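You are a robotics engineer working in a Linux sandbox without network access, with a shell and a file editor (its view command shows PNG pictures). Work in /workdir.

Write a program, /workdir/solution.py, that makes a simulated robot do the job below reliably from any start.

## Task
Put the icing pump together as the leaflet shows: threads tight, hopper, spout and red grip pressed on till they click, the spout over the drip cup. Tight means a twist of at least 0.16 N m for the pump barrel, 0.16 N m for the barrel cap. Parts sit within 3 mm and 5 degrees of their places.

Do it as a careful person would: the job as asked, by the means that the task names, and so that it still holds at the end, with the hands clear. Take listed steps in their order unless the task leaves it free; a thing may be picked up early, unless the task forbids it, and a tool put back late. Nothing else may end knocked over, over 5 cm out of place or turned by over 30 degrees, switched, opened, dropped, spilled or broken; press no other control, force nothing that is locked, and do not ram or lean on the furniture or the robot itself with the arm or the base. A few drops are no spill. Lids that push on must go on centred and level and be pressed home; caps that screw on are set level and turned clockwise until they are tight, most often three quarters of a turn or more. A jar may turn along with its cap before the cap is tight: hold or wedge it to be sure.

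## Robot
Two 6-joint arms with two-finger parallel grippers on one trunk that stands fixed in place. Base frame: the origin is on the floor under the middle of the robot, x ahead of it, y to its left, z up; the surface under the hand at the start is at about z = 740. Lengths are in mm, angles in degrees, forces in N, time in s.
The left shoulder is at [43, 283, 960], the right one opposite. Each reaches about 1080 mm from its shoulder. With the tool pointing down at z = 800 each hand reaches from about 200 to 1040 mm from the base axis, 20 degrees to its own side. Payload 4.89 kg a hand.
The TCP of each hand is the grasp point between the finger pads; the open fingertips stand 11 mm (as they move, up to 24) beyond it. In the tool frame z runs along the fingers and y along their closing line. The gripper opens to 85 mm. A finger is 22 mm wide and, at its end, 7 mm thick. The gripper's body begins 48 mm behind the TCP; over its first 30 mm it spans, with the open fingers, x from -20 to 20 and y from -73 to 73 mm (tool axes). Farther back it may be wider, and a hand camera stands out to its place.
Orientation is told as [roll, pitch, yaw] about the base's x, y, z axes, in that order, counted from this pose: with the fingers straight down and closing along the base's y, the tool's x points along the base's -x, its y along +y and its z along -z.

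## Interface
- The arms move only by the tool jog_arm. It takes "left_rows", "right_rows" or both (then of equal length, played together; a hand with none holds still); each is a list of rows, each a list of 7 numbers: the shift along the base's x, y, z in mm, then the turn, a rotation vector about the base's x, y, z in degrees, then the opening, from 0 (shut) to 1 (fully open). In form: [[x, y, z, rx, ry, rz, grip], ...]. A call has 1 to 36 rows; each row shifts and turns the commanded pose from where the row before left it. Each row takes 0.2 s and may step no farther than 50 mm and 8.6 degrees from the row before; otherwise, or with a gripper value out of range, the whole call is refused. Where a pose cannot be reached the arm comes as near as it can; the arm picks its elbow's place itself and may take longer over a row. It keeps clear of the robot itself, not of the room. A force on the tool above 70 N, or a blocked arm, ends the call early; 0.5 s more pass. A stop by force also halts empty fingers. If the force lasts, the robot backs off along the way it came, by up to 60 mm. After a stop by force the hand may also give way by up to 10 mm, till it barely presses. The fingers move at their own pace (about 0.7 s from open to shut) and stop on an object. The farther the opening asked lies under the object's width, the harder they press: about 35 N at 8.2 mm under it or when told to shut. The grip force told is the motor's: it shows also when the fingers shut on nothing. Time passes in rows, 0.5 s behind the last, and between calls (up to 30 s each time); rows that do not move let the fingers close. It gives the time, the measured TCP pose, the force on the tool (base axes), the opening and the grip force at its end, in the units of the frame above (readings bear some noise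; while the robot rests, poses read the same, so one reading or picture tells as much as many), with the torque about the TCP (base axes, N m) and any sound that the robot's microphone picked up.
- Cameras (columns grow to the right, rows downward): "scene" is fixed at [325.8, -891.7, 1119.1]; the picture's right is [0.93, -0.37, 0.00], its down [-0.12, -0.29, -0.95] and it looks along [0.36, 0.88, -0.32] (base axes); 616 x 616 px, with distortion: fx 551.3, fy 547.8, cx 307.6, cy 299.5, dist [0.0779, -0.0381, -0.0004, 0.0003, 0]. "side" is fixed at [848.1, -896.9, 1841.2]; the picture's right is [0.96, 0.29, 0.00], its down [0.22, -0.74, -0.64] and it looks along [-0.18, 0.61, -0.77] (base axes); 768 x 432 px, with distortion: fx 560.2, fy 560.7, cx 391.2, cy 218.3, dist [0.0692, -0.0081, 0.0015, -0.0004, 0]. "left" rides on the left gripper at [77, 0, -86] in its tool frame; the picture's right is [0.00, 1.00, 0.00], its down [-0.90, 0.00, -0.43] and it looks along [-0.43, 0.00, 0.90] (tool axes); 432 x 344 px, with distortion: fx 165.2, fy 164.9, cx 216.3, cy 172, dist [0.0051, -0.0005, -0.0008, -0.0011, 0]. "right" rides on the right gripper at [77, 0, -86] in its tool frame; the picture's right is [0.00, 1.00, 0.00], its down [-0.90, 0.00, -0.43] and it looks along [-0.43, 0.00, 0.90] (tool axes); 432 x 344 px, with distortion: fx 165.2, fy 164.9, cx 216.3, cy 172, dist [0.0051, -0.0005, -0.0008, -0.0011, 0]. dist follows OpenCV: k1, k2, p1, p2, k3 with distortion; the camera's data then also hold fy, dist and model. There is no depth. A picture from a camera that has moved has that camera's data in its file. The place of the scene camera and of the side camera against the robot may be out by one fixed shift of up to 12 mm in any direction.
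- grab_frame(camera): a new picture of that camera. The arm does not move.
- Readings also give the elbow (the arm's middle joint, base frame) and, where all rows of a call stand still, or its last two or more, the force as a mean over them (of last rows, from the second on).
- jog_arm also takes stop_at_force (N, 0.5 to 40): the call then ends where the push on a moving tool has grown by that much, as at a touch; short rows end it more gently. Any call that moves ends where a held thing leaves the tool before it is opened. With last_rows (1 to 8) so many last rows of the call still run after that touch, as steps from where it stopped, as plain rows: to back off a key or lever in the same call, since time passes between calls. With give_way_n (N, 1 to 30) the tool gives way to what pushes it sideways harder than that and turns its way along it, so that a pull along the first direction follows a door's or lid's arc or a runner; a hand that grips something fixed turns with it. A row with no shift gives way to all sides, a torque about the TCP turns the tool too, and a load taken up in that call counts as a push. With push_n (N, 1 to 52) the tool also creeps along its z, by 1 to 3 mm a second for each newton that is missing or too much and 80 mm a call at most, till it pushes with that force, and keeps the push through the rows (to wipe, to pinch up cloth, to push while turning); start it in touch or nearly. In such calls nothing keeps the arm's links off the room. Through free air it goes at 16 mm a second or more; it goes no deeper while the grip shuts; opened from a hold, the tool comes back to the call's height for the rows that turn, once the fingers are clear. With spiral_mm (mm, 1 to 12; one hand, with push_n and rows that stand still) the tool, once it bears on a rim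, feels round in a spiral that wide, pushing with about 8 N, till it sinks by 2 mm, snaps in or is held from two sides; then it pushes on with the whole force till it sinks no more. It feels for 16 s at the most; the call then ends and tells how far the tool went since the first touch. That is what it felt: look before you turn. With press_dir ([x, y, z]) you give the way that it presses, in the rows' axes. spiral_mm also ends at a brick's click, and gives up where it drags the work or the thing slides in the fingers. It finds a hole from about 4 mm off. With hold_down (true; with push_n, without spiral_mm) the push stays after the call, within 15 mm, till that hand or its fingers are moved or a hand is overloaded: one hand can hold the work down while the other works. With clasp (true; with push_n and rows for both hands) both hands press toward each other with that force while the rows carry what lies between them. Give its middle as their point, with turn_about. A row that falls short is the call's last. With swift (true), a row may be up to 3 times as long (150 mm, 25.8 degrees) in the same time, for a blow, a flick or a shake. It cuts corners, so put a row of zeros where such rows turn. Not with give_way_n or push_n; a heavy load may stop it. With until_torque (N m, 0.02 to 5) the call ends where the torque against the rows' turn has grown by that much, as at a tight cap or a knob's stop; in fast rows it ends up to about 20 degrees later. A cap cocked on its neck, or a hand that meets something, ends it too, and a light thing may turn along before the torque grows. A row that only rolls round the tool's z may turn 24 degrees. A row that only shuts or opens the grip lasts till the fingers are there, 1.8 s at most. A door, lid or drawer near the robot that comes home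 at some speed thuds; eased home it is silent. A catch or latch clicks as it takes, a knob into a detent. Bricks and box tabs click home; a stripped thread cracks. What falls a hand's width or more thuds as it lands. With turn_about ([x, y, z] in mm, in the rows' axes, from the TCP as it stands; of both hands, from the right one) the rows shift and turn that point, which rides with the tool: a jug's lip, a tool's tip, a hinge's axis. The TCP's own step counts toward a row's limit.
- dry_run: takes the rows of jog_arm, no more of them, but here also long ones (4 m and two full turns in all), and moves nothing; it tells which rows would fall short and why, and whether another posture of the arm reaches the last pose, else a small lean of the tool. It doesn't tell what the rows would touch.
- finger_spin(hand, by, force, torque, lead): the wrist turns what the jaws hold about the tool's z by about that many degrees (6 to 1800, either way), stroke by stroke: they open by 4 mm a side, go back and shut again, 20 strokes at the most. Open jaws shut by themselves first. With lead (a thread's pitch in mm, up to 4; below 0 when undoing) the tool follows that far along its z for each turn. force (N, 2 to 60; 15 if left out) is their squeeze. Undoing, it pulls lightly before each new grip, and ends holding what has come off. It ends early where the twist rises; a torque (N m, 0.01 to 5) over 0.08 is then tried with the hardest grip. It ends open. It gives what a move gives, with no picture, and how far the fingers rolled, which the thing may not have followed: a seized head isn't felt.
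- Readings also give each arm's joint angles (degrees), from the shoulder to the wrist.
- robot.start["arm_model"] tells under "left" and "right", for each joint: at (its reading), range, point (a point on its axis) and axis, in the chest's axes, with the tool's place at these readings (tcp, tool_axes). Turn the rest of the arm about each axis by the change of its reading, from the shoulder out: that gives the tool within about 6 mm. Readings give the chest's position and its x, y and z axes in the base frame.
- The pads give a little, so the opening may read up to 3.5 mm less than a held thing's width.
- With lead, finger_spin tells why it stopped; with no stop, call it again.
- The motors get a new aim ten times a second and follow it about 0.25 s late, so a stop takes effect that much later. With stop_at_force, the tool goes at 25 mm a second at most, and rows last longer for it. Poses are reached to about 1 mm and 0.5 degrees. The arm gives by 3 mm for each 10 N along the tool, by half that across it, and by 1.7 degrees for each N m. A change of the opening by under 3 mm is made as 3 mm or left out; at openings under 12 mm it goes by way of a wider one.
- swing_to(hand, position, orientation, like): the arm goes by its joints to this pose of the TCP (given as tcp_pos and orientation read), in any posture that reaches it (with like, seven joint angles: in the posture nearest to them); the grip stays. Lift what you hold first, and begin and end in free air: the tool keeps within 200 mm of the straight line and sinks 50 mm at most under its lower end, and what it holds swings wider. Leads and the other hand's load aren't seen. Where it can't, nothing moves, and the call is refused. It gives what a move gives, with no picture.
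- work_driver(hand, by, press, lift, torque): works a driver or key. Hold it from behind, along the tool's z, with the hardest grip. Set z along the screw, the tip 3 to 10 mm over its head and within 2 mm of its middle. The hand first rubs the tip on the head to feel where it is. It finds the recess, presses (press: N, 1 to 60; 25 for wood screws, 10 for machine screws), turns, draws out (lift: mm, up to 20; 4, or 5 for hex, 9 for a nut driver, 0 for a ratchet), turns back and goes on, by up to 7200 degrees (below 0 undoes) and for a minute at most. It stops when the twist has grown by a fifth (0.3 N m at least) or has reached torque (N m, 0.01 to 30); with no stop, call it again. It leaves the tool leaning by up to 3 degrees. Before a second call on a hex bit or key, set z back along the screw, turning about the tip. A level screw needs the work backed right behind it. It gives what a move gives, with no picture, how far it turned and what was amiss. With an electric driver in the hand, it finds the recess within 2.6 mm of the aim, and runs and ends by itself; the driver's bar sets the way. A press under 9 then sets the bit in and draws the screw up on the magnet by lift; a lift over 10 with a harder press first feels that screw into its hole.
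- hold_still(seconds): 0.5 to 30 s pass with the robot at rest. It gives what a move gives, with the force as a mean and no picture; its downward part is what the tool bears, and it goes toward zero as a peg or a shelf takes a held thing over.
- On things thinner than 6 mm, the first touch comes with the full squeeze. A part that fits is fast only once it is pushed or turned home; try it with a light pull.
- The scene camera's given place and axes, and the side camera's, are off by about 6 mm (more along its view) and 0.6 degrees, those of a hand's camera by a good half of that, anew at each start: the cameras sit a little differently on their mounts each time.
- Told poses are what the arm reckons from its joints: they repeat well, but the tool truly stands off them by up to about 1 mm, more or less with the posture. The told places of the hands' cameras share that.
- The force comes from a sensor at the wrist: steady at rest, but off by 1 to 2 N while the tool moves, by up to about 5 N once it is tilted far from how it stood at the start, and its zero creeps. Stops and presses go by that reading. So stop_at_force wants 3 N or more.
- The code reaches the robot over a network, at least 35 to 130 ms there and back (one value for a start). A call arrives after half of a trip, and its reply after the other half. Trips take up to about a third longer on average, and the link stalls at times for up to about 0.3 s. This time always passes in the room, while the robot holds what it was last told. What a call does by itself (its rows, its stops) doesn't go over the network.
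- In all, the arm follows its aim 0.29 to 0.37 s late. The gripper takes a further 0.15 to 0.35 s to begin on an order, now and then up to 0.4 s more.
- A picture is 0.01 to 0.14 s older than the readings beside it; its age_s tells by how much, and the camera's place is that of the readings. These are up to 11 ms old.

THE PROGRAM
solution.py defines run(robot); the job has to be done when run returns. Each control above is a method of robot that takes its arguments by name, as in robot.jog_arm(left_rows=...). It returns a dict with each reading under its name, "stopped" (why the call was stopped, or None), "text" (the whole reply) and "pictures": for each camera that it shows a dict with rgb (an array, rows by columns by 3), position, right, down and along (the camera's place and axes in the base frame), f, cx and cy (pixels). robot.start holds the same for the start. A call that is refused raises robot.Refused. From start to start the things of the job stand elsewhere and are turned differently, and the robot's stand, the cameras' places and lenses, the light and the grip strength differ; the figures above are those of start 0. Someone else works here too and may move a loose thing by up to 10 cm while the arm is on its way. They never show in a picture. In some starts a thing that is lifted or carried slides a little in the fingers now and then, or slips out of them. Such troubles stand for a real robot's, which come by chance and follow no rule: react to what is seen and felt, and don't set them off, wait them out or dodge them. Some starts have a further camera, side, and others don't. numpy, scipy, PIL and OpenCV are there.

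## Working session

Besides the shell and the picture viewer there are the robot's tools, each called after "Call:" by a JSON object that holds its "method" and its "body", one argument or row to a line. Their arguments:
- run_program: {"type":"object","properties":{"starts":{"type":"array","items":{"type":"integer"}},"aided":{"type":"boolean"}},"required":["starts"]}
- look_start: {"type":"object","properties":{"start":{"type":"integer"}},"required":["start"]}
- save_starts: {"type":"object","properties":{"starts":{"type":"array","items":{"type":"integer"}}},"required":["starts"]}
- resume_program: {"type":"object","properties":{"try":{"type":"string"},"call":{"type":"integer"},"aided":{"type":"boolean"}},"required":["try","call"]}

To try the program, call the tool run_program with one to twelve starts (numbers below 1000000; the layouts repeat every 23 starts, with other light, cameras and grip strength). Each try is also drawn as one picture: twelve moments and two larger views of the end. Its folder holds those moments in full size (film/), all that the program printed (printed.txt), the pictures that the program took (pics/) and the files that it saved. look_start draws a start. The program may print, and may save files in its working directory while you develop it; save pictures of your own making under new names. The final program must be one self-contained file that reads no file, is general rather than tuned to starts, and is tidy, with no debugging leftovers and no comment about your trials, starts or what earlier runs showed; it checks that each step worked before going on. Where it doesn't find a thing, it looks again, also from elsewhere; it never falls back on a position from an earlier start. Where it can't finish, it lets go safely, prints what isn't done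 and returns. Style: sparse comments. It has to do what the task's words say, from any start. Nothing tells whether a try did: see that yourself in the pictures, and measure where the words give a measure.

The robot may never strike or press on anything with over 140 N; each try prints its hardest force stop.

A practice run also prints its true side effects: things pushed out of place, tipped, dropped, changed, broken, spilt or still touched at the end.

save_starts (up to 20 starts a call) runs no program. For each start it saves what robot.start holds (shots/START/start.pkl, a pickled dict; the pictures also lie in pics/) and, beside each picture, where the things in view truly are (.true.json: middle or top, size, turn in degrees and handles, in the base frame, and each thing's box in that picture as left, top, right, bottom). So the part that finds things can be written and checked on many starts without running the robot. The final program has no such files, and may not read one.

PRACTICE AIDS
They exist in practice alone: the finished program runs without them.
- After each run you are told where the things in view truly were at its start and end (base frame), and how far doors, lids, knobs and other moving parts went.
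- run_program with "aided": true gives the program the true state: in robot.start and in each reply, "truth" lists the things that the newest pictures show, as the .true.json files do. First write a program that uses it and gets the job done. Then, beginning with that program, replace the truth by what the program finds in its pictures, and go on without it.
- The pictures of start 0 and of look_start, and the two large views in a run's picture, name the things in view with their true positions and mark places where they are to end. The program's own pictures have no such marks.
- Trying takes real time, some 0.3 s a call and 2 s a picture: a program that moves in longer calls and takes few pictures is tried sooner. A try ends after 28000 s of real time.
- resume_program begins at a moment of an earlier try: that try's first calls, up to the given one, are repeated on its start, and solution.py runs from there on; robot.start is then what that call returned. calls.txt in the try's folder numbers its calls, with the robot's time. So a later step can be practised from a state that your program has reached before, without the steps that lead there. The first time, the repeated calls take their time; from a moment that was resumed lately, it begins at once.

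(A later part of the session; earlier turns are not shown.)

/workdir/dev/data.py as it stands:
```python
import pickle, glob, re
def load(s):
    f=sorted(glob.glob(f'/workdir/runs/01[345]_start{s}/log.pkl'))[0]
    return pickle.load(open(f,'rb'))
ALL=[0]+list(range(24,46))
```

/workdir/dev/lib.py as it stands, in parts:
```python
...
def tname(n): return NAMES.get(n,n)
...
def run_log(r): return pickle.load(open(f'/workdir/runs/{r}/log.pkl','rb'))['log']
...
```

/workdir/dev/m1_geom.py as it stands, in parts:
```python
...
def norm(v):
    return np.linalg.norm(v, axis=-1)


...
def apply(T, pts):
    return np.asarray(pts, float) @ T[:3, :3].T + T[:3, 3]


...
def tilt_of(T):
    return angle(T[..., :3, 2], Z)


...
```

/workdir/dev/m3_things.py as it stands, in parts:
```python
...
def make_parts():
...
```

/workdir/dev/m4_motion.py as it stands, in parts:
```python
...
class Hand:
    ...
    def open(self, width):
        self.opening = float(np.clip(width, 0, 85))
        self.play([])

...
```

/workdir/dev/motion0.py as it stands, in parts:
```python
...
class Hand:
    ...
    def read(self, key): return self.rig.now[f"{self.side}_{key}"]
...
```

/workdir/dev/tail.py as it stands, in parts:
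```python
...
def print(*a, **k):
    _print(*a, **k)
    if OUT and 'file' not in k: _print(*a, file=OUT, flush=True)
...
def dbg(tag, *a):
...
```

Call:
{"method": "run_program", "body": {
  "starts": [41,29,31,33,35,37,38,39,42,24,44,0],
  "aided": true
}}

```text
start 41: the program ran to its end; ended at 2742 s after 984 calls; force stops 0; side effects: none; picture: runs/018_start41/film.png
truly, at the start (base frame, mm): pump base middle [723.0, 71.0, 777.0], turned -79.0 degrees; inlet valve middle [535.0, 275.0, 750.0], turned -95.0 degrees; outlet valve middle [658.0, 273.0, 769.0], turned -96.0 degrees; gasket ring middle [673.0, 362.0, 754.0], turned 43.0 degrees; hopper lid middle [537.0, 404.0, 755.0], turned 115.0 degrees; drip cup middle [787.0, 262.0, 765.0], turned 79.0 degrees; piston middle [726.0, -283.0, 800.0], turned -5.0 degrees; stroke collar middle [618.0, -290.0, 757.0], turned -106.0 degrees; hopper middle [671.0, 489.0, 794.0], turned 82.0 degrees; pump barrel middle [816.0, -197.0, 772.0], turned 166.0 degrees; barrel cap middle [546.0, -97.0, 748.0], turned 105.0 degrees; plunger grip middle [656.0, -429.0, 755.0], turned 9.0 degrees; spout middle [914.0, -341.0, 752.0], turned -66.0 degrees; barrel board middle [725.0, -230.0, 756.0], turned -90.0 degrees; hopper board middle [725.0, 390.0, 751.0], turned -90.0 degrees
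truly, at the end (base frame, mm): pump base middle [723.0, 71.0, 777.0], turned -79.0 degrees; inlet valve middle [737.0, 153.0, 809.0], turned -24.0 degrees; outlet valve middle [768.0, -7.0, 809.0], turned -87.0 degrees; gasket ring middle [737.0, 153.0, 794.0], turned 44.0 degrees; hopper lid middle [456.0, 338.0, 755.0], turned 97.0 degrees; drip cup middle [694.0, -21.0, 773.0], turned -171.0 degrees; piston middle [754.0, 68.0, 850.0], turned -85.0 degrees; stroke collar middle [754.0, 67.0, 878.0], turned -126.0 degrees; hopper middle [737.0, 154.0, 843.0], turned -71.0 degrees; pump barrel middle [754.0, 67.0, 828.0], turned -152.0 degrees; barrel cap middle [754.0, 67.0, 863.0], turned 164.0 degrees; plunger grip middle [754.0, 68.0, 903.0], turned 9.0 degrees; spout middle [737.0, -13.0, 830.0], turned -79.0 degrees; hopper board middle [725.0, 390.0, 751.0], turned -90.0 degrees
barrel: the barrel was dropped for the test
barrel: the barrel slipped out
piston: the piston was dropped for the test
cap: the cap was dropped for the test
collar: the collar was dropped for the test
inlet valve: the inlet valve was dropped for the test
outlet valve: the outlet valve was dropped for the test
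outlet valve: the outlet valve slipped out
cup: the cup was dropped for the test
spout: the spout was dropped for the test
spout: the spout is not to be seen
hopper: the hopper was dropped for the test
lid: the lid was dropped for the test
lid: there is no way to take it
lid: there is no way to take it
lid: there is no way to take it
Not done: lid cpu 235

start 29: the program ran to its end; ended at 2488 s after 716 calls; force stops 0; side effects: none; picture: runs/018_start29/film.png
truly, at the start (base frame, mm): pump base middle [613.0, 56.0, 777.0], turned 171.0 degrees; inlet valve middle [878.0, 484.0, 759.0], turned -135.0 degrees; outlet valve middle [756.0, 298.0, 769.0], turned -20.0 degrees; gasket ring middle [686.0, 364.0, 754.0], turned -135.0 degrees; hopper lid middle [623.0, 480.0, 765.0], turned 2.0 degrees; drip cup middle [777.0, 349.0, 765.0], turned -90.0 degrees; piston middle [644.0, -255.0, 800.0], turned 154.0 degrees; stroke collar middle [559.0, -275.0, 751.0], turned 98.0 degrees; hopper middle [786.0, 515.0, 794.0], turned 40.0 degrees; pump barrel middle [811.0, -173.0, 772.0], turned -78.0 degrees; barrel cap middle [891.0, -318.0, 748.0], turned 151.0 degrees; plunger grip middle [815.0, -250.0, 765.0], turned 130.0 degrees; spout middle [725.0, -357.0, 757.0], turned 90.0 degrees; barrel board middle [717.0, -229.0, 756.0], turned -90.0 degrees; hopper board middle [725.0, 390.0, 751.0], turned -90.0 degrees
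truly, at the end (base frame, mm): pump base middle [613.0, 56.0, 777.0], turned 171.0 degrees; inlet valve middle [685.0, 14.0, 809.0], turned 141.0 degrees; outlet valve middle [524.0, 39.0, 809.0], turned -8.0 degrees; gasket ring middle [686.0, 14.0, 794.0], turned -160.0 degrees; hopper lid middle [685.0, 15.0, 895.0], turned 175.0 degrees; drip cup middle [535.0, 113.0, 773.0], turned 105.0 degrees; piston middle [598.0, 28.0, 850.0], turned 25.0 degrees; stroke collar middle [559.0, -275.0, 751.0], turned 98.0 degrees; hopper middle [685.0, 14.0, 843.0], turned 29.0 degrees; pump barrel middle [598.0, 28.0, 828.0], turned -40.0 degrees; barrel cap middle [598.0, 27.0, 873.0], turned -165.0 degrees; plunger grip middle [815.0, -250.0, 765.0], turned 130.0 degrees; spout middle [529.0, 71.0, 830.0], turned 171.0 degrees; hopper board middle [725.0, 390.0, 751.0], turned -90.0 degrees
barrel: the barrel was dropped for the test
piston: the piston was dropped for the test
cap: the cap was dropped for the test
cap: the thread did not take
cap: the thread did not take
cap: the thread did not take
inlet valve: the inlet valve was dropped for the test
outlet valve: the outlet valve was dropped for the test
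cup: the cup was dropped for the test
spout: the spout was dropped for the test
hopper: the hopper was dropped for the test
Not done: cap, collar, grip cpu 159

start 31: the program ran to its end; ended at 2467 s after 754 calls; force stops 0; side effects: none; picture: runs/018_start31/film.png
truly, at the start (base frame, mm): pump base middle [635.0, -59.0, 777.0], turned 15.0 degrees; inlet valve middle [885.0, 195.0, 759.0], turned 59.0 degrees; outlet valve middle [707.0, 176.0, 769.0], turned 47.0 degrees; gasket ring middle [691.0, 252.0, 754.0], turned -125.0 degrees; hopper lid middle [545.0, 292.0, 760.0], turned 154.0 degrees; drip cup middle [772.0, 178.0, 765.0], turned 5.0 degrees; piston middle [651.0, -444.0, 800.0], turned -78.0 degrees; stroke collar middle [570.0, -403.0, 747.0], turned 154.0 degrees; hopper middle [796.0, 274.0, 794.0], turned -90.0 degrees; pump barrel middle [553.0, -251.0, 761.0], turned 141.0 degrees; barrel cap middle [635.0, -300.0, 758.0], turned -90.0 degrees; plunger grip middle [725.0, -611.0, 755.0], turned -43.0 degrees; spout middle [604.0, -521.0, 758.0], turned -124.0 degrees; hopper board middle [721.0, 214.0, 751.0], turned -90.0 degrees; barrel board middle [725.0, -380.0, 756.0], turned -90.0 degrees
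truly, at the end (base frame, mm): pump base middle [635.0, -59.0, 777.0], turned 15.0 degrees; inlet valve middle [552.0, -50.0, 809.0], turned -36.0 degrees; outlet valve middle [709.0, -7.0, 809.0], turned 69.0 degrees; gasket ring middle [552.0, -50.0, 794.0], turned -141.0 degrees; hopper lid middle [552.0, -50.0, 895.0], turned 161.0 degrees; drip cup middle [729.0, -81.0, 773.0], turned 70.0 degrees; piston middle [637.0, -26.0, 850.0], turned 130.0 degrees; stroke collar middle [570.0, -403.0, 747.0], turned 154.0 degrees; hopper middle [552.0, -50.0, 843.0], turned -65.0 degrees; pump barrel middle [637.0, -27.0, 828.0], turned -14.0 degrees; barrel cap middle [637.0, -27.0, 873.0], turned -80.0 degrees; plunger grip middle [725.0, -611.0, 755.0], turned -43.0 degrees; spout middle [718.0, -39.0, 830.0], turned 15.0 degrees; barrel board middle [725.0, -380.0, 756.0], turned -90.0 degrees
barrel: the barrel was dropped for the test
piston: the piston was dropped for the test
cap: it has moved
cap: the cap was dropped for the test
cap: the thread did not take
cap: the thread did not take
inlet valve: the inlet valve was dropped for the test
outlet valve: the outlet valve was dropped for the test
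ring: the ring was dropped for the test
cup: the cup was dropped for the test
cup: the cup slipped out
cup: the cup slipped out
spout: the spout was dropped for the test
Not done: cap, collar, grip cpu 185

start 33: the program ran to its end; ended at 2868 s after 1067 calls; force stops 0; side effects: none; picture: runs/018_start33/film.png
truly, at the start (base frame, mm): pump base middle [590.0, 80.0, 777.0], turned 167.0 degrees; inlet valve middle [533.0, 228.0, 759.0], turned 66.0 degrees; outlet valve middle [713.0, 457.0, 769.0], turned 14.0 degrees; gasket ring middle [683.0, 371.0, 754.0], turned -175.0 degrees; hopper lid middle [559.0, 405.0, 761.0], turned -43.0 degrees; drip cup middle [803.0, 353.0, 765.0], turned 168.0 degrees; piston middle [685.0, -309.0, 800.0], turned -98.0 degrees; stroke collar middle [633.0, -230.0, 757.0], turned -90.0 degrees; hopper middle [807.0, 519.0, 794.0], turned 41.0 degrees; pump barrel middle [756.0, -389.0, 762.0], turned 18.0 degrees; barrel cap middle [564.0, -331.0, 753.0], turned 108.0 degrees; plunger grip middle [657.0, -434.0, 755.0], turned 121.0 degrees; spout middle [924.0, -312.0, 752.0], turned 16.0 degrees; hopper board middle [722.0, 397.0, 751.0], turned -92.0 degrees; barrel board middle [725.0, -230.0, 756.0], turned -90.0 degrees; pump leaflet middle [990.0, 117.0, 873.0], turned -92.0 degrees
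truly, at the end (base frame, mm): pump base middle [590.0, 80.0, 777.0], turned 167.0 degrees; inlet valve middle [659.0, 35.0, 809.0], turned 15.0 degrees; outlet valve middle [695.0, 362.0, 758.0], turned 54.0 degrees; gasket ring middle [659.0, 33.0, 794.0], turned 27.0 degrees; hopper lid middle [638.0, 100.0, 775.0], turned 176.0 degrees; drip cup middle [517.0, 144.0, 773.0], turned 83.0 degrees; piston middle [574.0, 53.0, 850.0], turned 10.0 degrees; stroke collar middle [574.0, 53.0, 878.0], turned 65.0 degrees; hopper middle [659.0, 34.0, 843.0], turned 114.0 degrees; pump barrel middle [573.0, 53.0, 828.0], turned -150.0 degrees; barrel cap middle [573.0, 53.0, 863.0], turned 161.0 degrees; plunger grip middle [574.0, 53.0, 903.0], turned -107.0 degrees; spout middle [507.0, 101.0, 830.0], turned 168.0 degrees; hopper board middle [722.0, 397.0, 751.0], turned -92.0 degrees
barrel: the barrel was dropped for the test
piston: the piston was dropped for the test
collar: the collar was dropped for the test
grip: the grip slipped out
grip: the grip was dropped for the test
inlet valve: the inlet valve was dropped for the test
outlet valve: the outlet valve was dropped for the test
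outlet valve: the outlet valve is not to be seen
outlet valve: the outlet valve is not to be seen
outlet valve: the outlet valve is not to be seen
ring: the ring was dropped for the test
spout: the spout was dropped for the test
spout: the spout slipped out
spout: it did not click
hopper: the hopper was dropped for the test
lid: the lid was dropped for the test
lid: there is no way to take it
lid: the grip missed
lid: the grip missed
Not done: outlet valve, lid cpu 258

start 35: the program ran to its end; ended at 2733 s after 1133 calls; force stops 0; side effects: pump barrel on the floor; pump spout was dropped, not set down; pump hopper was dropped, not set down; pump lid was dropped, not set down; picture: runs/018_start35/film.png
truly, at the start (base frame, mm): pump base middle [704.0, -13.0, 777.0], turned 69.0 degrees; inlet valve middle [545.0, 164.0, 769.0], turned -68.0 degrees; outlet valve middle [616.0, 196.0, 769.0], turned 93.0 degrees; gasket ring middle [624.0, 266.0, 754.0], turned -156.0 degrees; hopper lid middle [569.0, 379.0, 765.0], turned 74.0 degrees; drip cup middle [727.0, 229.0, 765.0], turned -75.0 degrees; piston middle [674.0, -354.0, 800.0], turned 87.0 degrees; stroke collar middle [519.0, -302.0, 751.0], turned -95.0 degrees; hopper middle [724.0, 398.0, 794.0], turned 52.0 degrees; pump barrel middle [848.0, -436.0, 762.0], turned -100.0 degrees; barrel cap middle [573.0, -212.0, 758.0], turned 83.0 degrees; plunger grip middle [781.0, -358.0, 765.0], turned 159.0 degrees; spout middle [734.0, -471.0, 760.0], turned -119.0 degrees; hopper board middle [675.0, 290.0, 751.0], turned -90.0 degrees; barrel board middle [675.0, -330.0, 756.0], turned -90.0 degrees; pump leaflet middle [935.0, -20.0, 873.0], turned -90.0 degrees
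truly, at the end (base frame, mm): pump base middle [704.0, -13.0, 777.0], turned 69.0 degrees; inlet valve middle [648.0, -74.0, 809.0], turned 61.0 degrees; outlet valve middle [706.0, 77.0, 809.0], turned -14.0 degrees; gasket ring middle [647.0, -75.0, 794.0], turned -45.0 degrees; hopper lid middle [648.0, -75.0, 895.0], turned 96.0 degrees; drip cup middle [777.0, 50.0, 773.0], turned 41.0 degrees; piston middle [674.0, -354.0, 800.0], turned 87.0 degrees; stroke collar middle [519.0, -302.0, 751.0], turned -95.0 degrees; hopper middle [648.0, -75.0, 843.0], turned 20.0 degrees; pump barrel middle [-106.0, 322.0, 22.0], turned 63.0 degrees; barrel cap middle [556.0, -192.0, 756.0], turned 72.0 degrees; plunger grip middle [781.0, -358.0, 765.0], turned 159.0 degrees; spout middle [479.0, 100.0, 779.0], turned -1.0 degrees; barrel board middle [675.0, -330.0, 756.0], turned -90.0 degrees
truly, parts that move: brown carton front bottom flap turns from 90 (shut) to 0 (open) degrees: 0 at the start, 0 to 0 on the way, 0 at the end
barrel: the barrel was dropped for the test
barrel: the barrel is not to be seen
barrel: the barrel is not to be seen
barrel: it has moved
inlet valve: the inlet valve was dropped for the test
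outlet valve: the outlet valve was dropped for the test
ring: the ring was dropped for the test
cup: the cup was dropped for the test
spout: the spout was dropped for the test
spout: there is no way to take it
spout: there is no way to take it
spout: there is no way to take it
hopper: the hopper was dropped for the test
lid: the lid was dropped for the test
Not done: barrel, piston, cap, collar, grip, spout cpu 333

start 37: the program ran to its end; ended at 2734 s after 991 calls; force stops 0; side effects: none; picture: runs/018_start37/film.png
truly, at the start (base frame, mm): pump base middle [626.0, 53.0, 777.0], turned -176.0 degrees; inlet valve middle [575.0, 483.0, 769.0], turned 86.0 degrees; outlet valve middle [717.0, 267.0, 769.0], turned -73.0 degrees; gasket ring middle [697.0, 358.0, 754.0], turned -160.0 degrees; hopper lid middle [562.0, 380.0, 762.0], turned -122.0 degrees; drip cup middle [787.0, 274.0, 765.0], turned 101.0 degrees; piston middle [791.0, -232.0, 800.0], turned -26.0 degrees; stroke collar middle [633.0, -230.0, 757.0], turned -90.0 degrees; hopper middle [725.0, 511.0, 794.0], turned 3.0 degrees; pump barrel middle [683.0, -385.0, 761.0], turned -72.0 degrees; barrel cap middle [600.0, -97.0, 755.0], turned -146.0 degrees; plunger grip middle [548.0, -369.0, 755.0], turned 104.0 degrees; spout middle [882.0, -300.0, 757.0], turned 163.0 degrees; hopper board middle [715.0, 385.0, 751.0], turned -87.0 degrees; pump leaflet middle [989.0, 90.0, 873.0], turned -91.0 degrees; barrel board middle [725.0, -230.0, 756.0], turned -90.0 degrees
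truly, at the end (base frame, mm): pump base middle [626.0, 53.0, 777.0], turned -176.0 degrees; inlet valve middle [706.0, 29.0, 809.0], turned 158.0 degrees; outlet valve middle [543.0, 18.0, 809.0], turned 76.0 degrees; gasket ring middle [706.0, 29.0, 794.0], turned -28.0 degrees; hopper lid middle [650.0, 213.0, 760.0], turned 100.0 degrees; drip cup middle [538.0, 93.0, 773.0], turned 118.0 degrees; piston middle [618.0, 23.0, 850.0], turned -27.0 degrees; stroke collar middle [618.0, 23.0, 878.0], turned -64.0 degrees; hopper middle [706.0, 29.0, 843.0], turned -106.0 degrees; pump barrel middle [618.0, 23.0, 828.0], turned -48.0 degrees; barrel cap middle [618.0, 23.0, 863.0], turned 16.0 degrees; plunger grip middle [618.0, 23.0, 903.0], turned -145.0 degrees; spout middle [541.0, 50.0, 830.0], turned -176.0 degrees; hopper board middle [715.0, 385.0, 751.0], turned -87.0 degrees
barrel: the barrel was dropped for the test
piston: the piston was dropped for the test
cap: the cap was dropped for the test
collar: the collar was dropped for the test
grip: the grip was dropped for the test
inlet valve: the inlet valve was dropped for the test
outlet valve: the outlet valve was dropped for the test
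ring: the ring slipped out
ring: the ring was dropped for the test
cup: the cup was dropped for the test
spout: the spout was dropped for the test
spout: it did not click
spout: it does not go on
lid: the lid was dropped for the test
lid: there is no way to take it
lid: there is no way to take it
lid: there is no way to take it
Not done: lid cpu 261

start 38: the program ran to its end; ended at 1736 s after 649 calls; force stops 0; side effects: none; picture: runs/018_start38/film.png
truly, at the start (base frame, mm): pump base middle [612.0, 26.0, 777.0], turned -103.0 degrees; inlet valve middle [503.0, 203.0, 759.0], turned 65.0 degrees; outlet valve middle [738.0, 323.0, 769.0], turned 147.0 degrees; gasket ring middle [650.0, 235.0, 754.0], turned 52.0 degrees; hopper lid middle [495.0, 337.0, 756.0], turned -12.0 degrees; drip cup middle [747.0, 236.0, 765.0], turned 31.0 degrees; piston middle [745.0, -347.0, 800.0], turned -107.0 degrees; stroke collar middle [511.0, -343.0, 751.0], turned -83.0 degrees; hopper middle [622.0, 378.0, 794.0], turned 80.0 degrees; pump barrel middle [846.0, -257.0, 761.0], turned 30.0 degrees; barrel cap middle [750.0, -462.0, 748.0], turned -103.0 degrees; plunger grip middle [921.0, -260.0, 755.0], turned 47.0 degrees; spout middle [825.0, -412.0, 758.0], turned -51.0 degrees; barrel board middle [666.0, -300.0, 756.0], turned -84.0 degrees; hopper board middle [675.0, 340.0, 751.0], turned -90.0 degrees
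truly, at the end (base frame, mm): pump base middle [612.0, 26.0, 777.0], turned -103.0 degrees; inlet valve middle [659.0, 95.0, 809.0], turned -10.0 degrees; outlet valve middle [622.0, -63.0, 809.0], turned 107.0 degrees; gasket ring middle [659.0, 96.0, 794.0], turned 175.0 degrees; hopper lid middle [659.0, 96.0, 895.0], turned -126.0 degrees; drip cup middle [549.0, -45.0, 773.0], turned -8.0 degrees; piston middle [640.0, 9.0, 850.0], turned -136.0 degrees; stroke collar middle [639.0, 9.0, 878.0], turned 155.0 degrees; hopper middle [660.0, 95.0, 843.0], turned -166.0 degrees; pump barrel middle [639.0, 10.0, 828.0], turned -179.0 degrees; barrel cap middle [639.0, 10.0, 863.0], turned -69.0 degrees; plunger grip middle [640.0, 9.0, 903.0], turned -2.0 degrees; spout middle [591.0, -56.0, 830.0], turned -103.0 degrees; hopper board middle [675.0, 340.0, 751.0], turned -90.0 degrees; barrel board middle [666.0, -300.0, 756.0], turned -84.0 degrees
barrel: the barrel was dropped for the test
piston: the piston was dropped for the test
cap: the cap was dropped for the test
collar: the collar was dropped for the test
outlet valve: the outlet valve was dropped for the test
cup: the cup was dropped for the test
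spout: the spout was dropped for the test
hopper: the hopper was dropped for the test
The pump is assembled. cpu 165

start 39: the program ran to its end; ended at 3163 s after 1244 calls; force stops 0; side effects: pump barrel on the floor; picture: runs/018_start39/film.png
truly, at the start (base frame, mm): pump base middle [613.0, 11.0, 777.0], turned 29.0 degrees; inlet valve middle [520.0, 287.0, 759.0], turned -67.0 degrees; outlet valve middle [706.0, 240.0, 769.0], turned -154.0 degrees; gasket ring middle [624.0, 309.0, 754.0], turned 85.0 degrees; hopper lid middle [525.0, 416.0, 763.0], turned 90.0 degrees; drip cup middle [760.0, 265.0, 765.0], turned -90.0 degrees; piston middle [703.0, -219.0, 800.0], turned -45.0 degrees; stroke collar middle [512.0, -263.0, 751.0], turned 86.0 degrees; hopper middle [710.0, 439.0, 794.0], turned 83.0 degrees; pump barrel middle [804.0, -379.0, 770.0], turned 87.0 degrees; barrel cap middle [519.0, -381.0, 753.0], turned -7.0 degrees; plunger grip middle [791.0, -280.0, 765.0], turned 63.0 degrees; spout middle [625.0, -462.0, 752.0], turned -143.0 degrees; barrel board middle [675.0, -280.0, 756.0], turned -86.0 degrees; hopper board middle [675.0, 340.0, 751.0], turned -90.0 degrees
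truly, at the end (base frame, mm): pump base middle [613.0, 11.0, 777.0], turned 29.0 degrees; inlet valve middle [529.0, 0.0, 809.0], turned 96.0 degrees; outlet valve middle [517.0, 450.0, 748.0], turned -54.0 degrees; gasket ring middle [530.0, 0.0, 794.0], turned -162.0 degrees; hopper lid middle [530.0, 1.0, 895.0], turned 19.0 degrees; drip cup middle [709.0, 12.0, 773.0], turned 9.0 degrees; piston middle [703.0, -219.0, 800.0], turned -45.0 degrees; stroke collar middle [512.0, -263.0, 751.0], turned 86.0 degrees; hopper middle [530.0, 0.0, 843.0], turned 110.0 degrees; pump barrel middle [830.0, -818.0, 22.0], turned -95.0 degrees; barrel cap middle [519.0, -381.0, 753.0], turned -7.0 degrees; plunger grip middle [791.0, -279.0, 765.0], turned 64.0 degrees; spout middle [688.0, 50.0, 830.0], turned 27.0 degrees; hopper board middle [675.0, 340.0, 751.0], turned -90.0 degrees
barrel: the barrel was dropped for the test
barrel: the barrel is not to be seen
barrel: it has moved
barrel: the barrel is not to be seen
inlet valve: the inlet valve was dropped for the test
outlet valve: the outlet valve was dropped for the test
outlet valve: there is no way to take it
outlet valve: there is no way to take it
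outlet valve: there is no way to take it
ring: the ring was dropped for the test
cup: the cup was dropped for the test
spout: the spout was dropped for the test
lid: the lid was dropped for the test
Not done: barrel, piston, cap, collar, grip, outlet valve cpu 359

start 42: the program ran to its end; ended at 2749 s after 1021 calls; force stops 0; side effects: none; picture: runs/018_start42/film.png
truly, at the start (base frame, mm): pump base middle [692.0, 44.0, 777.0], turned -110.0 degrees; inlet valve middle [840.0, 522.0, 759.0], turned 36.0 degrees; outlet valve middle [837.0, 350.0, 769.0], turned 24.0 degrees; gasket ring middle [748.0, 292.0, 754.0], turned -50.0 degrees; hopper lid middle [587.0, 388.0, 760.0], turned 82.0 degrees; drip cup middle [851.0, 300.0, 765.0], turned -88.0 degrees; piston middle [770.0, -189.0, 800.0], turned -84.0 degrees; stroke collar middle [633.0, -338.0, 757.0], turned -32.0 degrees; hopper middle [836.0, 434.0, 794.0], turned -88.0 degrees; pump barrel middle [894.0, -281.0, 762.0], turned 89.0 degrees; barrel cap middle [628.0, -166.0, 758.0], turned -26.0 degrees; plunger grip middle [888.0, -392.0, 755.0], turned -100.0 degrees; spout middle [825.0, -424.0, 757.0], turned 86.0 degrees; barrel board middle [726.0, -294.0, 756.0], turned -98.0 degrees; hopper board middle [763.0, 372.0, 751.0], turned -88.0 degrees
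truly, at the end (base frame, mm): pump base middle [692.0, 44.0, 777.0], turned -110.0 degrees; inlet valve middle [874.0, 520.0, 750.0], turned -79.0 degrees; outlet valve middle [690.0, -47.0, 809.0], turned -159.0 degrees; gasket ring middle [748.0, 106.0, 794.0], turned -122.0 degrees; hopper lid middle [554.0, 325.0, 757.0], turned 132.0 degrees; drip cup middle [619.0, -21.0, 773.0], turned -6.0 degrees; piston middle [717.0, 24.0, 850.0], turned -79.0 degrees; stroke collar middle [717.0, 24.0, 878.0], turned 29.0 degrees; hopper middle [747.0, 107.0, 843.0], turned -156.0 degrees; pump barrel middle [717.0, 24.0, 828.0], turned -100.0 degrees; barrel cap middle [717.0, 24.0, 863.0], turned 28.0 degrees; plunger grip middle [717.0, 24.0, 903.0], turned 72.0 degrees; spout middle [660.0, -35.0, 830.0], turned -110.0 degrees
barrel: the barrel was dropped for the test
piston: the piston was dropped for the test
cap: the cap was dropped for the test
grip: the grip was dropped for the test
inlet valve: the inlet valve was dropped for the test
inlet valve: the inlet valve is not to be seen
inlet valve: the inlet valve is not to be seen
inlet valve: the inlet valve is not to be seen
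outlet valve: the outlet valve was dropped for the test
ring: the grip missed
ring: the ring was dropped for the test
cup: the cup was dropped for the test
spout: it has moved
spout: the spout was dropped for the test
lid: the lid was dropped for the test
lid: there is no way to take it
lid: there is no way to take it
lid: there is no way to take it
Not done: inlet valve, lid cpu 233

start 24: the program ran to its end; ended at 1895 s after 782 calls; force stops 0; side effects: pump barrel on the floor; picture: runs/018_start24/film.png
truly, at the start (base frame, mm): pump base middle [694.0, -16.0, 777.0], turned -92.0 degrees; inlet valve middle [638.0, 172.0, 769.0], turned 166.0 degrees; outlet valve middle [807.0, 274.0, 769.0], turned 98.0 degrees; gasket ring middle [676.0, 263.0, 754.0], turned 26.0 degrees; hopper lid middle [569.0, 311.0, 761.0], turned 8.0 degrees; drip cup middle [762.0, 166.0, 765.0], turned -13.0 degrees; piston middle [802.0, -268.0, 800.0], turned 35.0 degrees; stroke collar middle [565.0, -407.0, 751.0], turned 98.0 degrees; hopper middle [757.0, 416.0, 794.0], turned -47.0 degrees; pump barrel middle [723.0, -493.0, 762.0], turned -114.0 degrees; barrel cap middle [646.0, -193.0, 756.0], turned 81.0 degrees; plunger grip middle [936.0, -281.0, 755.0], turned 75.0 degrees; spout middle [889.0, -426.0, 757.0], turned 147.0 degrees; barrel board middle [725.0, -330.0, 756.0], turned -90.0 degrees; hopper board middle [730.0, 294.0, 751.0], turned -89.0 degrees
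truly, at the end (base frame, mm): pump base middle [694.0, -16.0, 777.0], turned -92.0 degrees; inlet valve middle [726.0, 62.0, 809.0], turned -72.0 degrees; outlet valve middle [721.0, -101.0, 809.0], turned 13.0 degrees; gasket ring middle [727.0, 61.0, 794.0], turned 64.0 degrees; hopper lid middle [727.0, 61.0, 895.0], turned -81.0 degrees; drip cup middle [644.0, -100.0, 773.0], turned -65.0 degrees; piston middle [802.0, -268.0, 800.0], turned 35.0 degrees; stroke collar middle [565.0, -407.0, 751.0], turned 98.0 degrees; hopper middle [726.0, 61.0, 843.0], turned 128.0 degrees; pump barrel middle [148.0, -220.0, 21.0], turned -37.0 degrees; barrel cap middle [646.0, -193.0, 756.0], turned 80.0 degrees; plunger grip middle [936.0, -281.0, 755.0], turned 75.0 degrees; spout middle [688.0, -100.0, 830.0], turned -92.0 degrees
barrel: the barrel was dropped for the test
barrel: the barrel is not to be seen
barrel: the barrel is not to be seen
barrel: the barrel is not to be seen
inlet valve: the inlet valve was dropped for the test
outlet valve: the outlet valve was dropped for the test
ring: the ring was dropped for the test
cup: the cup was dropped for the test
spout: the spout was dropped for the test
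hopper: the hopper was dropped for the test
lid: the lid was dropped for the test
Not done: barrel, piston, cap, collar, grip cpu 195

start 44: the program ran to its end; ended at 3684 s after 1383 calls; force stops 0; side effects: none; picture: runs/018_start44/film.png
truly, at the start (base frame, mm): pump base middle [732.0, -64.0, 777.0], turned 9.0 degrees; inlet valve middle [932.0, 214.0, 759.0], turned 81.0 degrees; outlet valve middle [714.0, 212.0, 769.0], turned -143.0 degrees; gasket ring middle [730.0, 118.0, 754.0], turned -51.0 degrees; hopper lid middle [622.0, 239.0, 763.0], turned 64.0 degrees; drip cup middle [824.0, 122.0, 765.0], turned 21.0 degrees; piston middle [735.0, -285.0, 800.0], turned -74.0 degrees; stroke collar middle [596.0, -419.0, 751.0], turned -94.0 degrees; hopper middle [762.0, 337.0, 794.0], turned 36.0 degrees; pump barrel middle [933.0, -516.0, 761.0], turned -18.0 degrees; barrel cap middle [873.0, -370.0, 758.0], turned -127.0 degrees; plunger grip middle [994.0, -376.0, 755.0], turned -64.0 degrees; spout middle [863.0, -573.0, 752.0], turned -76.0 degrees; barrel board middle [754.0, -391.0, 756.0], turned -86.0 degrees; hopper board middle [775.0, 240.0, 751.0], turned -90.0 degrees
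truly, at the end (base frame, mm): pump base middle [732.0, -64.0, 777.0], turned 9.0 degrees; inlet valve middle [932.0, 214.0, 759.0], turned 81.0 degrees; outlet valve middle [811.0, -21.0, 809.0], turned 180.0 degrees; gasket ring middle [650.0, -47.0, 794.0], turned -139.0 degrees; hopper lid middle [609.0, 164.0, 761.0], turned 72.0 degrees; drip cup middle [823.0, -96.0, 773.0], turned 176.0 degrees; piston middle [736.0, -32.0, 850.0], turned 131.0 degrees; stroke collar middle [736.0, -32.0, 878.0], turned 85.0 degrees; hopper middle [650.0, -46.0, 843.0], turned 60.0 degrees; pump barrel middle [737.0, -33.0, 828.0], turned -1.0 degrees; barrel cap middle [737.0, -33.0, 863.0], turned -8.0 degrees; plunger grip middle [994.0, -376.0, 755.0], turned -64.0 degrees; spout middle [816.0, -53.0, 830.0], turned 9.0 degrees
truly, parts that move: brown carton back bottom flap turns from 90 (shut) to 0 (open) degrees: 0 at the start, 0 to 0 on the way, 0 at the end; brown carton front bottom flap turns from 90 (shut) to 0 (open) degrees: 0 at the start, 0 to 0 on the way, 0 at the end; brown carton left bottom flap turns from 90 (shut) to 0 (open) degrees: 0 at the start, 0 to 0 on the way, 0 at the end
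barrel: the barrel was dropped for the test
cap: the cap was dropped for the test
collar: the collar was dropped for the test
grip: the grip is not to be seen
grip: the grip is not to be seen
grip: the grip is not to be seen
grip: the grip is not to be seen
inlet valve: the inlet valve is not to be seen
inlet valve: the inlet valve is not to be seen
inlet valve: the inlet valve is not to be seen
inlet valve: the inlet valve is not to be seen
outlet valve: the outlet valve was dropped for the test
ring: the ring was dropped for the test
cup: the cup was dropped for the test
spout: the spout was dropped for the test
hopper: the hopper was dropped for the test
lid: the lid was dropped for the test
lid: there is no way to take it
lid: there is no way to take it
lid: there is no way to take it
Not done: grip, inlet valve, lid cpu 297

start 0: the program ran to its end; ended at 2950 s after 1201 calls; force stops 0; side effects: pump barrel on the floor; picture: runs/018_start0/film.png
truly, at the start (base frame, mm): pump base middle [648.0, 61.0, 777.0], turned 172.0 degrees; inlet valve middle [495.0, 190.0, 759.0], turned 120.0 degrees; outlet valve middle [705.0, 233.0, 769.0], turned -131.0 degrees; gasket ring middle [659.0, 299.0, 754.0], turned -21.0 degrees; hopper lid middle [540.0, 406.0, 765.0], turned 24.0 degrees; drip cup middle [739.0, 289.0, 765.0], turned 168.0 degrees; piston middle [665.0, -238.0, 800.0], turned 37.0 degrees; stroke collar middle [519.0, -317.0, 747.0], turned -147.0 degrees; hopper middle [738.0, 432.0, 794.0], turned -167.0 degrees; pump barrel middle [549.0, -217.0, 771.0], turned -31.0 degrees; barrel cap middle [727.0, -416.0, 756.0], turned 110.0 degrees; plunger grip middle [618.0, -473.0, 755.0], turned -81.0 degrees; spout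 middle [850.0, -316.0, 758.0], turned 11.0 degrees; barrel board middle [675.0, -280.0, 756.0], turned -90.0 degrees; hopper board middle [678.0, 325.0, 751.0], turned -89.0 degrees
truly, at the end (base frame, mm): pump base middle [648.0, 61.0, 777.0], turned 172.0 degrees; inlet valve middle [440.0, 251.0, 759.0], turned -74.0 degrees; outlet valve middle [559.0, 44.0, 809.0], turned -157.0 degrees; gasket ring middle [721.0, 21.0, 794.0], turned -83.0 degrees; hopper lid middle [721.0, 20.0, 895.0], turned -61.0 degrees; drip cup middle [570.0, 119.0, 773.0], turned 52.0 degrees; piston middle [665.0, -238.0, 800.0], turned 37.0 degrees; stroke collar middle [519.0, -317.0, 747.0], turned -147.0 degrees; hopper middle [721.0, 20.0, 843.0], turned -71.0 degrees; pump barrel middle [319.0, -698.0, 22.0], turned -79.0 degrees; barrel cap middle [727.0, -416.0, 756.0], turned 110.0 degrees; plunger grip middle [618.0, -473.0, 755.0], turned -81.0 degrees; spout middle [564.0, 76.0, 830.0], turned 172.0 degrees; hopper board middle [678.0, 325.0, 751.0], turned -89.0 degrees
barrel: the barrel was dropped for the test
barrel: the barrel is not to be seen
barrel: the barrel is not to be seen
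barrel: the barrel is not to be seen
inlet valve: the inlet valve was dropped for the test
inlet valve: there is no way to take it
inlet valve: there is no way to take it
inlet valve: there is no way to take it
outlet valve: the outlet valve was dropped for the test
ring: the ring was dropped for the test
spout: the spout was dropped for the test
hopper: the hopper was dropped for the test
lid: the lid was dropped for the test
Not done: barrel, piston, cap, collar, grip, inlet valve cpu 357
```

```bash
cd /workdir; ls runs/018_start0; cat > dev/t_drops.py <<'E'
exec(open('/workdir/dev/lib.py').read())
import glob,collections
out=collections.defaultdict(list)
for f in sorted(glob.glob(f'/workdir/runs/{sys.argv[1]}_start*')):
    r=os.path.basename(f); L=run_log(r); ks=re.findall(r'DROP (.*?) \[.* (\d+)\n',open(f+'/dbg.txt').read()); i=0
    for j,e in enumerate(L):
        if e['kind']=='est' and e['tag']=='DROP':
            n=e['name']; c=apply(e['T'],make_parts()[n].shape.centre) if 0 else e['T'][:3,3]; ts=[t for p in L[j:j+40] if p['kind']=='pic' for t in p['truth'] or [] if t['name']==tname(n)]
            t=ts[min(2,len(ts)-1)] if ts else None
            out[n].append(f"{r[9:]}:k{ks[i][1]} h{c[2]-740:.0f} t{tilt_of(e['T']):.0f}>"+(f"{norm(c[:2]-t['centre'][:2]):.0f}mm t{t['tilt']}" if t else '?')); i+=1
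for n,v in out.items(): print(n,' | '.join(v))
E
python dev/t_drops.py 018; for s in 41 31 33 37; do grep -B4 "slipped out" runs/018_start$s/dbg.txt | grep -E "gripped|stopped|slipped|heard|plan|down" | cut -c1-130; done
```

```text
calls.txt
dbg.txt
film
film.png
log.pkl
pics
printed.txt
solution.py
barrel 0:k6 h76 t80>569mm t92 | 24:k2 h69 t78>604mm t92 | 29:k10 h118 t62>161mm t92 | 31:k7 h52 t35>51mm t92 | 33:k5 h151 t85>70mm t92 | 35:k18 h79 t23>774mm t92 | 37:k3 h75 t84>35mm t83 | 38:k9 h61 t40>96mm t92 | 39:k0 h84 t94>437mm t92 | 41:k11 h68 t63>97mm t90 | 42:k10 h85 t45>47mm t93 | 44:k0 h102 t88>99mm t92
inlet valve 0:k3 h55 t0>14mm t0 | 24:k0 h82 t0>17mm t0 | 29:k0 h60 t0>57mm t0 | 31:k8 h180 t0>59mm t0 | 33:k11 h131 t0>70mm t0 | 35:k7 h72 t0>34mm t0 | 37:k12 h86 t0>37mm t103 | 39:k10 h74 t0>39mm t103 | 41:k8 h56 t44>86mm t103 | 42:k7 h130 t0>62mm t70
outlet valve 0:k8 h81 t0>74mm t95 | 24:k4 h105 t0>63mm t0 | 29:k2 h64 t0>52mm t0 | 31:k0 h58 t0>15mm t0 | 33:k5 h71 t0>84mm t75 | 35:k0 h130 t0>41mm t95 | 37:k5 h155 t0>67mm t95 | 38:k11 h205 t0>57mm t95 | 39:k7 h55 t0>39mm t0 | 41:k16 h206 t0>164mm t0 | 42:k3 h204 t0>2mm t0 | 44:k0 h59 t0>23mm t0
ring 0:k2 h88 t0>72mm t0 | 24:k7 h107 t0>76mm t19 | 31:k13 h155 t0>59mm t13 | 33:k6 h91 t0>22mm t0 | 35:k10 h157 t0>65mm t12 | 37:k6 h102 t0>67mm t0 | 39:k6 h87 t0>44mm t0 | 42:k5 h69 t0>35mm t0 | 44:k10 h157 t0>151mm t161
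spout 0:k7 h89 t0>134mm t90 | 24:k14 h118 t69>151mm t90 | 29:k13 h50 t0>65mm t90 | 31:k10 h63 t50>83mm t89 | 33:k9 h97 t84>100mm t90 | 35:k21 h131 t25>129mm t98 | 37:k10 h100 t0>20mm t23 | 38:k2 h66 t59>96mm t87 | 39:k4 h57 t47>77mm t90 | 41:k20 h80 t13>43mm t90 | 42:k12 h74 t92>78mm t90 | 44:k9 h85 t0>90mm t90
hopper 0:k12 h96 t0>93mm t68 | 24:k9 h102 t0>123mm t68 | 29:k8 h80 t0>56mm t68 | 33:k7 h75 t1>102mm t68 | 35:k11 h180 t0>131mm t81 | 38:k4 h80 t0>12mm t68 | 41:k0 h63 t0>26mm t68 | 44:k0 h62 t0>72mm t68
lid 0:k6 h158 t0>59mm t0 | 24:k0 h139 t11>18mm t8 | 33:k21 h181 t0>54mm t152 | 35:k17 h162 t0>47mm t0 | 37:k21 h168 t1>156mm t8 | 39:k14 h166 t3>66mm t0 | 41:k8 h161 t0>180mm t180 | 42:k8 h164 t5>111mm t152 | 44:k14 h169 t0>215mm t9
cup 24:k13 h130 t0>155mm t0 | 29:k6 h55 t0>80mm t0 | 31:k13 h86 t0>140mm t0 | 35:k0 h130 t0>1mm t0 | 37:k8 h55 t0>52mm t0 | 38:k5 h205 t0>24mm t0 | 39:k6 h130 t0>35mm t0 | 41:k2 h184 t0>10mm t24 | 42:k7 h195 t0>47mm t0 | 44:k12 h55 t0>54mm t18
piston 29:k8 h134 t0>64mm t0 | 31:k13 h127 t0>52mm t98 | 33:k4 h116 t0>77mm t0 | 37:k11 h140 t0>64mm t0 | 38:k0 h108 t0>26mm t0 | 41:k15 h122 t0>50mm t0 | 42:k2 h132 t0>13mm t0
cap 29:k18 h178 t0>138mm t180 | 31:k10 h149 t0>26mm t180 | 37:k7 h183 t4>44mm t34 | 38:k5 h136 t0>61mm t0 | 41:k1 h131 t0>4mm t0 | 42:k0 h137 t0>3mm t0 | 44:k9 h160 t0>75mm t0
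collar 33:k18 h174 t0>44mm t0 | 37:k12 h182 t0>63mm t0 | 38:k4 h61 t45>31mm t0 | 41:k12 h166 t0>63mm t0 | 44:k15 h171 t0>190mm t0
grip 33:k12 h73 t90>29mm t64 | 37:k21 h177 t0>49mm t71 | 42:k15 h169 t0>121mm t180
  [96 p42 258s] plan right [-2.60 [40 17 75 0 None 0] 56 False 40.00 129.87 [485.28  79.57 740.  ] 0.00]
  [103 p43 281s] gripped 38.90 29.60
  [106 p43 289s] stopped stopped in row 24 (right hand): the held thing left the tool; the commanded pose is now the measured one
barrel: the barrel slipped out
  [446 p134 1298s] gripped 12.00 30.40
  [449 p134 1305s] heard thud
  [449 p134 1305s] stopped stopped in row 17 (left hand): the held thing left the tool; the commanded pose is now the measured one
outlet valve: the outlet valve slipped out
  [542 p152 1923s] plan right [-7.80 [49 2 30 0 None 0] 65 False 0.00 180.00 [485.45 130.13 740.  ] 0.00]
  [548 p153 1943s] gripped 48.50 37.50
  [551 p153 1954s] stopped stopped in row 33 (right hand): the held thing left the tool; the commanded pose is now the measured on
cup: the cup slipped out
  [566 p157 1997s] gripped 48.50 37.20
  [569 p157 2003s] heard thud
  [569 p157 2003s] stopped stopped in row 9 (left hand): the held thing left the tool; the commanded pose is now the measured one
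cup: the cup slipped out
  [289 p89 856s] gripped 35.20 31.70
  [292 p89 864s] heard thud
  [292 p89 864s] stopped stopped in row 18 (right hand): the held thing left the tool; the commanded pose is now the measured one
grip: the grip slipped out
  [769 p259 2030s] plan right [-2.30 [35.80 0 44 0 None 0] 51.80 False 45.00 134.89 [ 649.93 -246.01  750.  ] 0.00]
  [775 p260 2050s] gripped 35.50 31.10
  [777 p260 2053s] stopped stopped in row 4 (right hand): the held thing left the tool; the commanded pose is now the measured one
spout: the spout slipped out
  [524 p154 1437s] plan left [-4.50 [51.80 0 9 0 None 47.30] 67.80 True 0.00 180.00 [705.71  29.37 790.  ] 0.01]
  [530 p155 1456s] gripped 51.70 16.80
  [533 p155 1462s] stopped stopped in row 9 (left hand): the held thing left the tool; the commanded pose is now the measured one
ring: the ring slipped out
```

```bash
cd /workdir; echo 44; grep -E "guess (grip|inlet)|track (grip|inlet)" runs/018_start44/dbg.txt | head -12 | cut -c1-170;  grep -E "guess (grip|inlet)|track (grip|inlet)" runs/017_start44/printed.txt | head -6 | cut -c1-170; echo 42; grep -A9 "DROP inlet" runs/018_start42/dbg.txt | cut -c1-170; echo 29;  grep -A24 "DROP cap" runs/018_start29/dbg.txt | cut -c1-190
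```

```text
44
  [67 p32 160s] guess grip [931.7 213.7 755. ] t0 {err [-62.3 589.7   0. ] 0} [0.25 0.22 0.21 0.21 0.20 0.18]
  [67 p32 160s] guess inlet valve [ 949.4 -171.1  758.9] t0 {err [  17.4 -385.1   -0.1] 0} [0.19 0.18 0.18 0.16 0.15 0.13]
  [294 p91 920s] track grip [932.5 212.6 753.9] t9 {err [-61.5 588.6  -1.1] 9} [0.23 0.23 0.23 0.20 0.17 0.20] False
  [341 p113 1023s] guess grip [927.3 212.7 764.1] t64 {err [-66.7 588.7   9.1] 64} [0.23 0.23 0.22 0.21 0.13 0.09]
  [341 p113 1023s] guess grip [813.3 -95.3 770.4] t0 {err [-180.7  280.7   15.4] 0} [0.26 0.25 0.25 0.23 0.11 0.04]
  [347 p116 1041s] track grip [932.8 214.4 755. ] t180 {err [-61.2 590.4   0. ] 180} [0.18 0.20 0.20 0.18 0.18 0.21] True
  [354 p119 1064s] track grip [ 817.4 -101.1  763.4] t0 {err [-176.6  274.9    8.4] 0} [0.23 0.27 0.24 0.16 0.25 0.25 0.23 0.19 0.20] False
  [362 p122 1089s] track grip [930.3 214.3 757. ] t103 {err [-63.7 590.3   2. ] 103} [0.22 0.23 0.22 0.20 0.17 0.17] False
  [408 p144 1191s] guess grip [930.8 214.4 755. ] t0 {err [-63.2 590.4  -0. ] 0} [0.27 0.24 0.24 0.24 0.16 0.10]
  [408 p144 1191s] guess grip [816.1 -90.7 770.4] t0 {err [-177.9  285.3   15.4] 0} [0.30 0.24 0.22 0.21 0.17 0.16]
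  [414 p147 1209s] track grip [932.4 215.8 755.1] t11 {err [-61.6 591.8   0.1] 11} [0.22 0.24 0.22 0.22 0.19 0.22] False
  [421 p150 1232s] track grip [ 817.2 -101.2  764.7] t0 {err [-176.8  274.8    9.7] 0} [0.12 0.28 0.23 0.22 0.22 0.22 0.22 0.20 0.18] False
  [67 p32 162s] guess grip [ 993.5 -375.8  755. ] t0 {err [-0.5  0.2 -0. ] 0} [0.70 0.52 0.38 0.35 0.34 0.34]
  [67 p32 162s] guess inlet valve [931.8 214.2 758.8] t0 {err [-0.2  0.2 -0.2] 0} [0.73 0.23 0.23 0.21 0.19 0.16]
  [222 p70 746s] track grip [ 993.7 -375.5  755. ] t0 {err [-0.3  0.5  0. ] 0} [0.86 0.86 0.86 0.85 0.38 0.28] True
  [243 p75 800s] track grip [ 799.3 -319.3  765. ] t0 {err [0.3 0.7 0. ] 0} [0.77 0.77 0.77 0.39 0.36 0.25] True
  [278 p84 875s] track inlet valve [931.6 214.2 758.9] t0 {err [-0.4  0.2 -0.1] 0} [0.68 0.68 0.26 0.22 0.17 0.17] True
42
  [370 p107 1069s] DROP inlet valve [807.7 383.  888.8] t0 {err [-27.3 -55.  109.8] -70} 7
inlet valve: the inlet valve was dropped for the test
  [378 p110 1086s] track inlet valve [822.5 470.5 755.1] t105 {err [-12.5  32.5 -23.9] 35} [0.00 0.03 0.03 0.02 0.02 0.02] False
  [426 p132 1188s] guess inlet valve [951.8  45.4 762.7] t41 {err [ 116.8 -392.6  -16.3] -29} [0.29 0.22 0.22 0.20 0.17 0.12]
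  [426 p132 1188s] guess inlet valve [793.9 120.3 766.9] t89 {err [ -41.1 -317.7  -12.1] 19} [0.20 0.18 0.10 0.09 0.09 0.04]
  [432 p135 1202s] track inlet valve [953.7  57.  767.2] t38 {err [ 118.7 -381.   -11.8] -32} [0.20 0.23 0.22 0.20 0.13 0.13] False
  [438 p138 1219s] track inlet valve [787.2 137.1 765.1] t101 {err [ -47.8 -300.9  -13.9] 31} [0.09 0.18 0.17 0.17 0.20 0.16 0.14 0.13 0.01] False
inlet valve: the inlet valve is not to be seen
  [445 p141 1237s] track inlet valve [702.6 245.1 772.3] t154 {err [-132.4 -192.9   -6.7] 84} [0.00 0.06 0.02 0.01 0.00 0.03] False
  [491 p163 1336s] guess inlet valve [955.1  53.9 762.8] t36 {err [ 120.1 -384.1  -16.2] -34} [0.32 0.27 0.25 0.24 0.22 0.13]
29
  [200 p66 575s] DROP cap [613.1   9.5 925.9] t0 {err [-28.9 134.5 167.9] -180} 18
cap: the cap was dropped for the test
  [207 p69 592s] track cap [ 641.3 -124.6  758. ] t180 {err [-0.7  0.4 -0. ] -0} [0.02 0.16 0.13 0.11 0.61 0.60 0.40 0.18 0.62] True
  [213 p72 608s] track cap [ 641.2 -124.6  758. ] t0 {err [-0.8  0.4 -0. ] -180} [0.72 0.75 0.72 0.39 0.26 0.72] True
  [213 p72 608s] plan right [-10.70 [49.60 0 16 0 None 0] 65.60 True 0.00 180.00 [597.93  27.67 861.  ] 0.01]
  [216 p73 615s] pre-grasp cap [ 641.2 -124.5  758. ] t0 {err [-0.8  0.5 -0. ] -180} 0.57 [-0.01  0.06 -0.  ]
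  [219 p73 622s] gripped 48.90 34.80
  [223 p74 631s] hover base base [612.2  55.7 780.4] t0 {err [-0.8 -0.3  3.4] 0} 0.63 [-0.19 -0.07] 0.28
  [223 p74 631s] in hand cap [597.2  28.4 930.7] t0 {err [ 0.2  0.4 -0.3] -180} 0.49 0.51 [ 0.28 -0.01 -0.06] [ 0.   0.2 -0. ] 0.32
  [225 p74 638s] down 4.32 [-0.41 -0.39]
  [228 p74 657s] SPIRAL 4.01 [-0.94 -0.88]
  [231 p75 662s] hover base base [612.1  55.7 780.4] t0 {err [-0.9 -0.3  3.4] 0} 0.64 [-0.31 -0.05] 0.40
  [231 p75 662s] in hand cap [598.4  27.5 930.2] t0 {err [0.4 0.5 0.2] -180} 0.40 0.46 [ 0.39 -0.03 -0.07] [0.   0.04 0.  ] 0.40
  [233 p75 669s] down 4.12 [-0.19 -0.15]
  [236 p75 689s] SPIRAL 4.01 [-0.75  0.1 ]
  [239 p76 694s] hover base base [612.1  56.  780.4] t0 {err [-0.9  0.   3.4] 0} 0.63 [-0.27  0.21] 0.38
  [239 p76 694s] in hand cap [597.3  27.6 930.7] t1 {err [-0.7  0.6 -0.3] -178} 0.41 0.49 [ 0.39 -0.   -0.06] [-0.  -0.5 -0. ] 0.60
  [241 p76 701s] down 3.91 [ 0.05 -0.28]
  [244 p76 720s] SPIRAL 3.91 [-0.12  0.43]
  [250 p76 795s] spun None 970.00 -0.14 71.70
  [251 p76 860s] spun None 1870.00 -0.04 71.70
  [252 p76 926s] spun None 2770.00 0.26 71.70
cap: the thread did not take
  [262 p79 946s] sits cap [598.1  28.6 873.4] t0 {err [-0.9 -0.4  0.4] -180} True 0.70 [-0.04 -1.01  7.46] 4.57 0.12
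  [268 p82 959s] track cap [598.2  28.8 873.3] t0 {err [-0.8 -0.2  0.3] -180} [0.17 0.62 0.53 0.31 0.30 0.27 0.21 0.12 0.19] False
```

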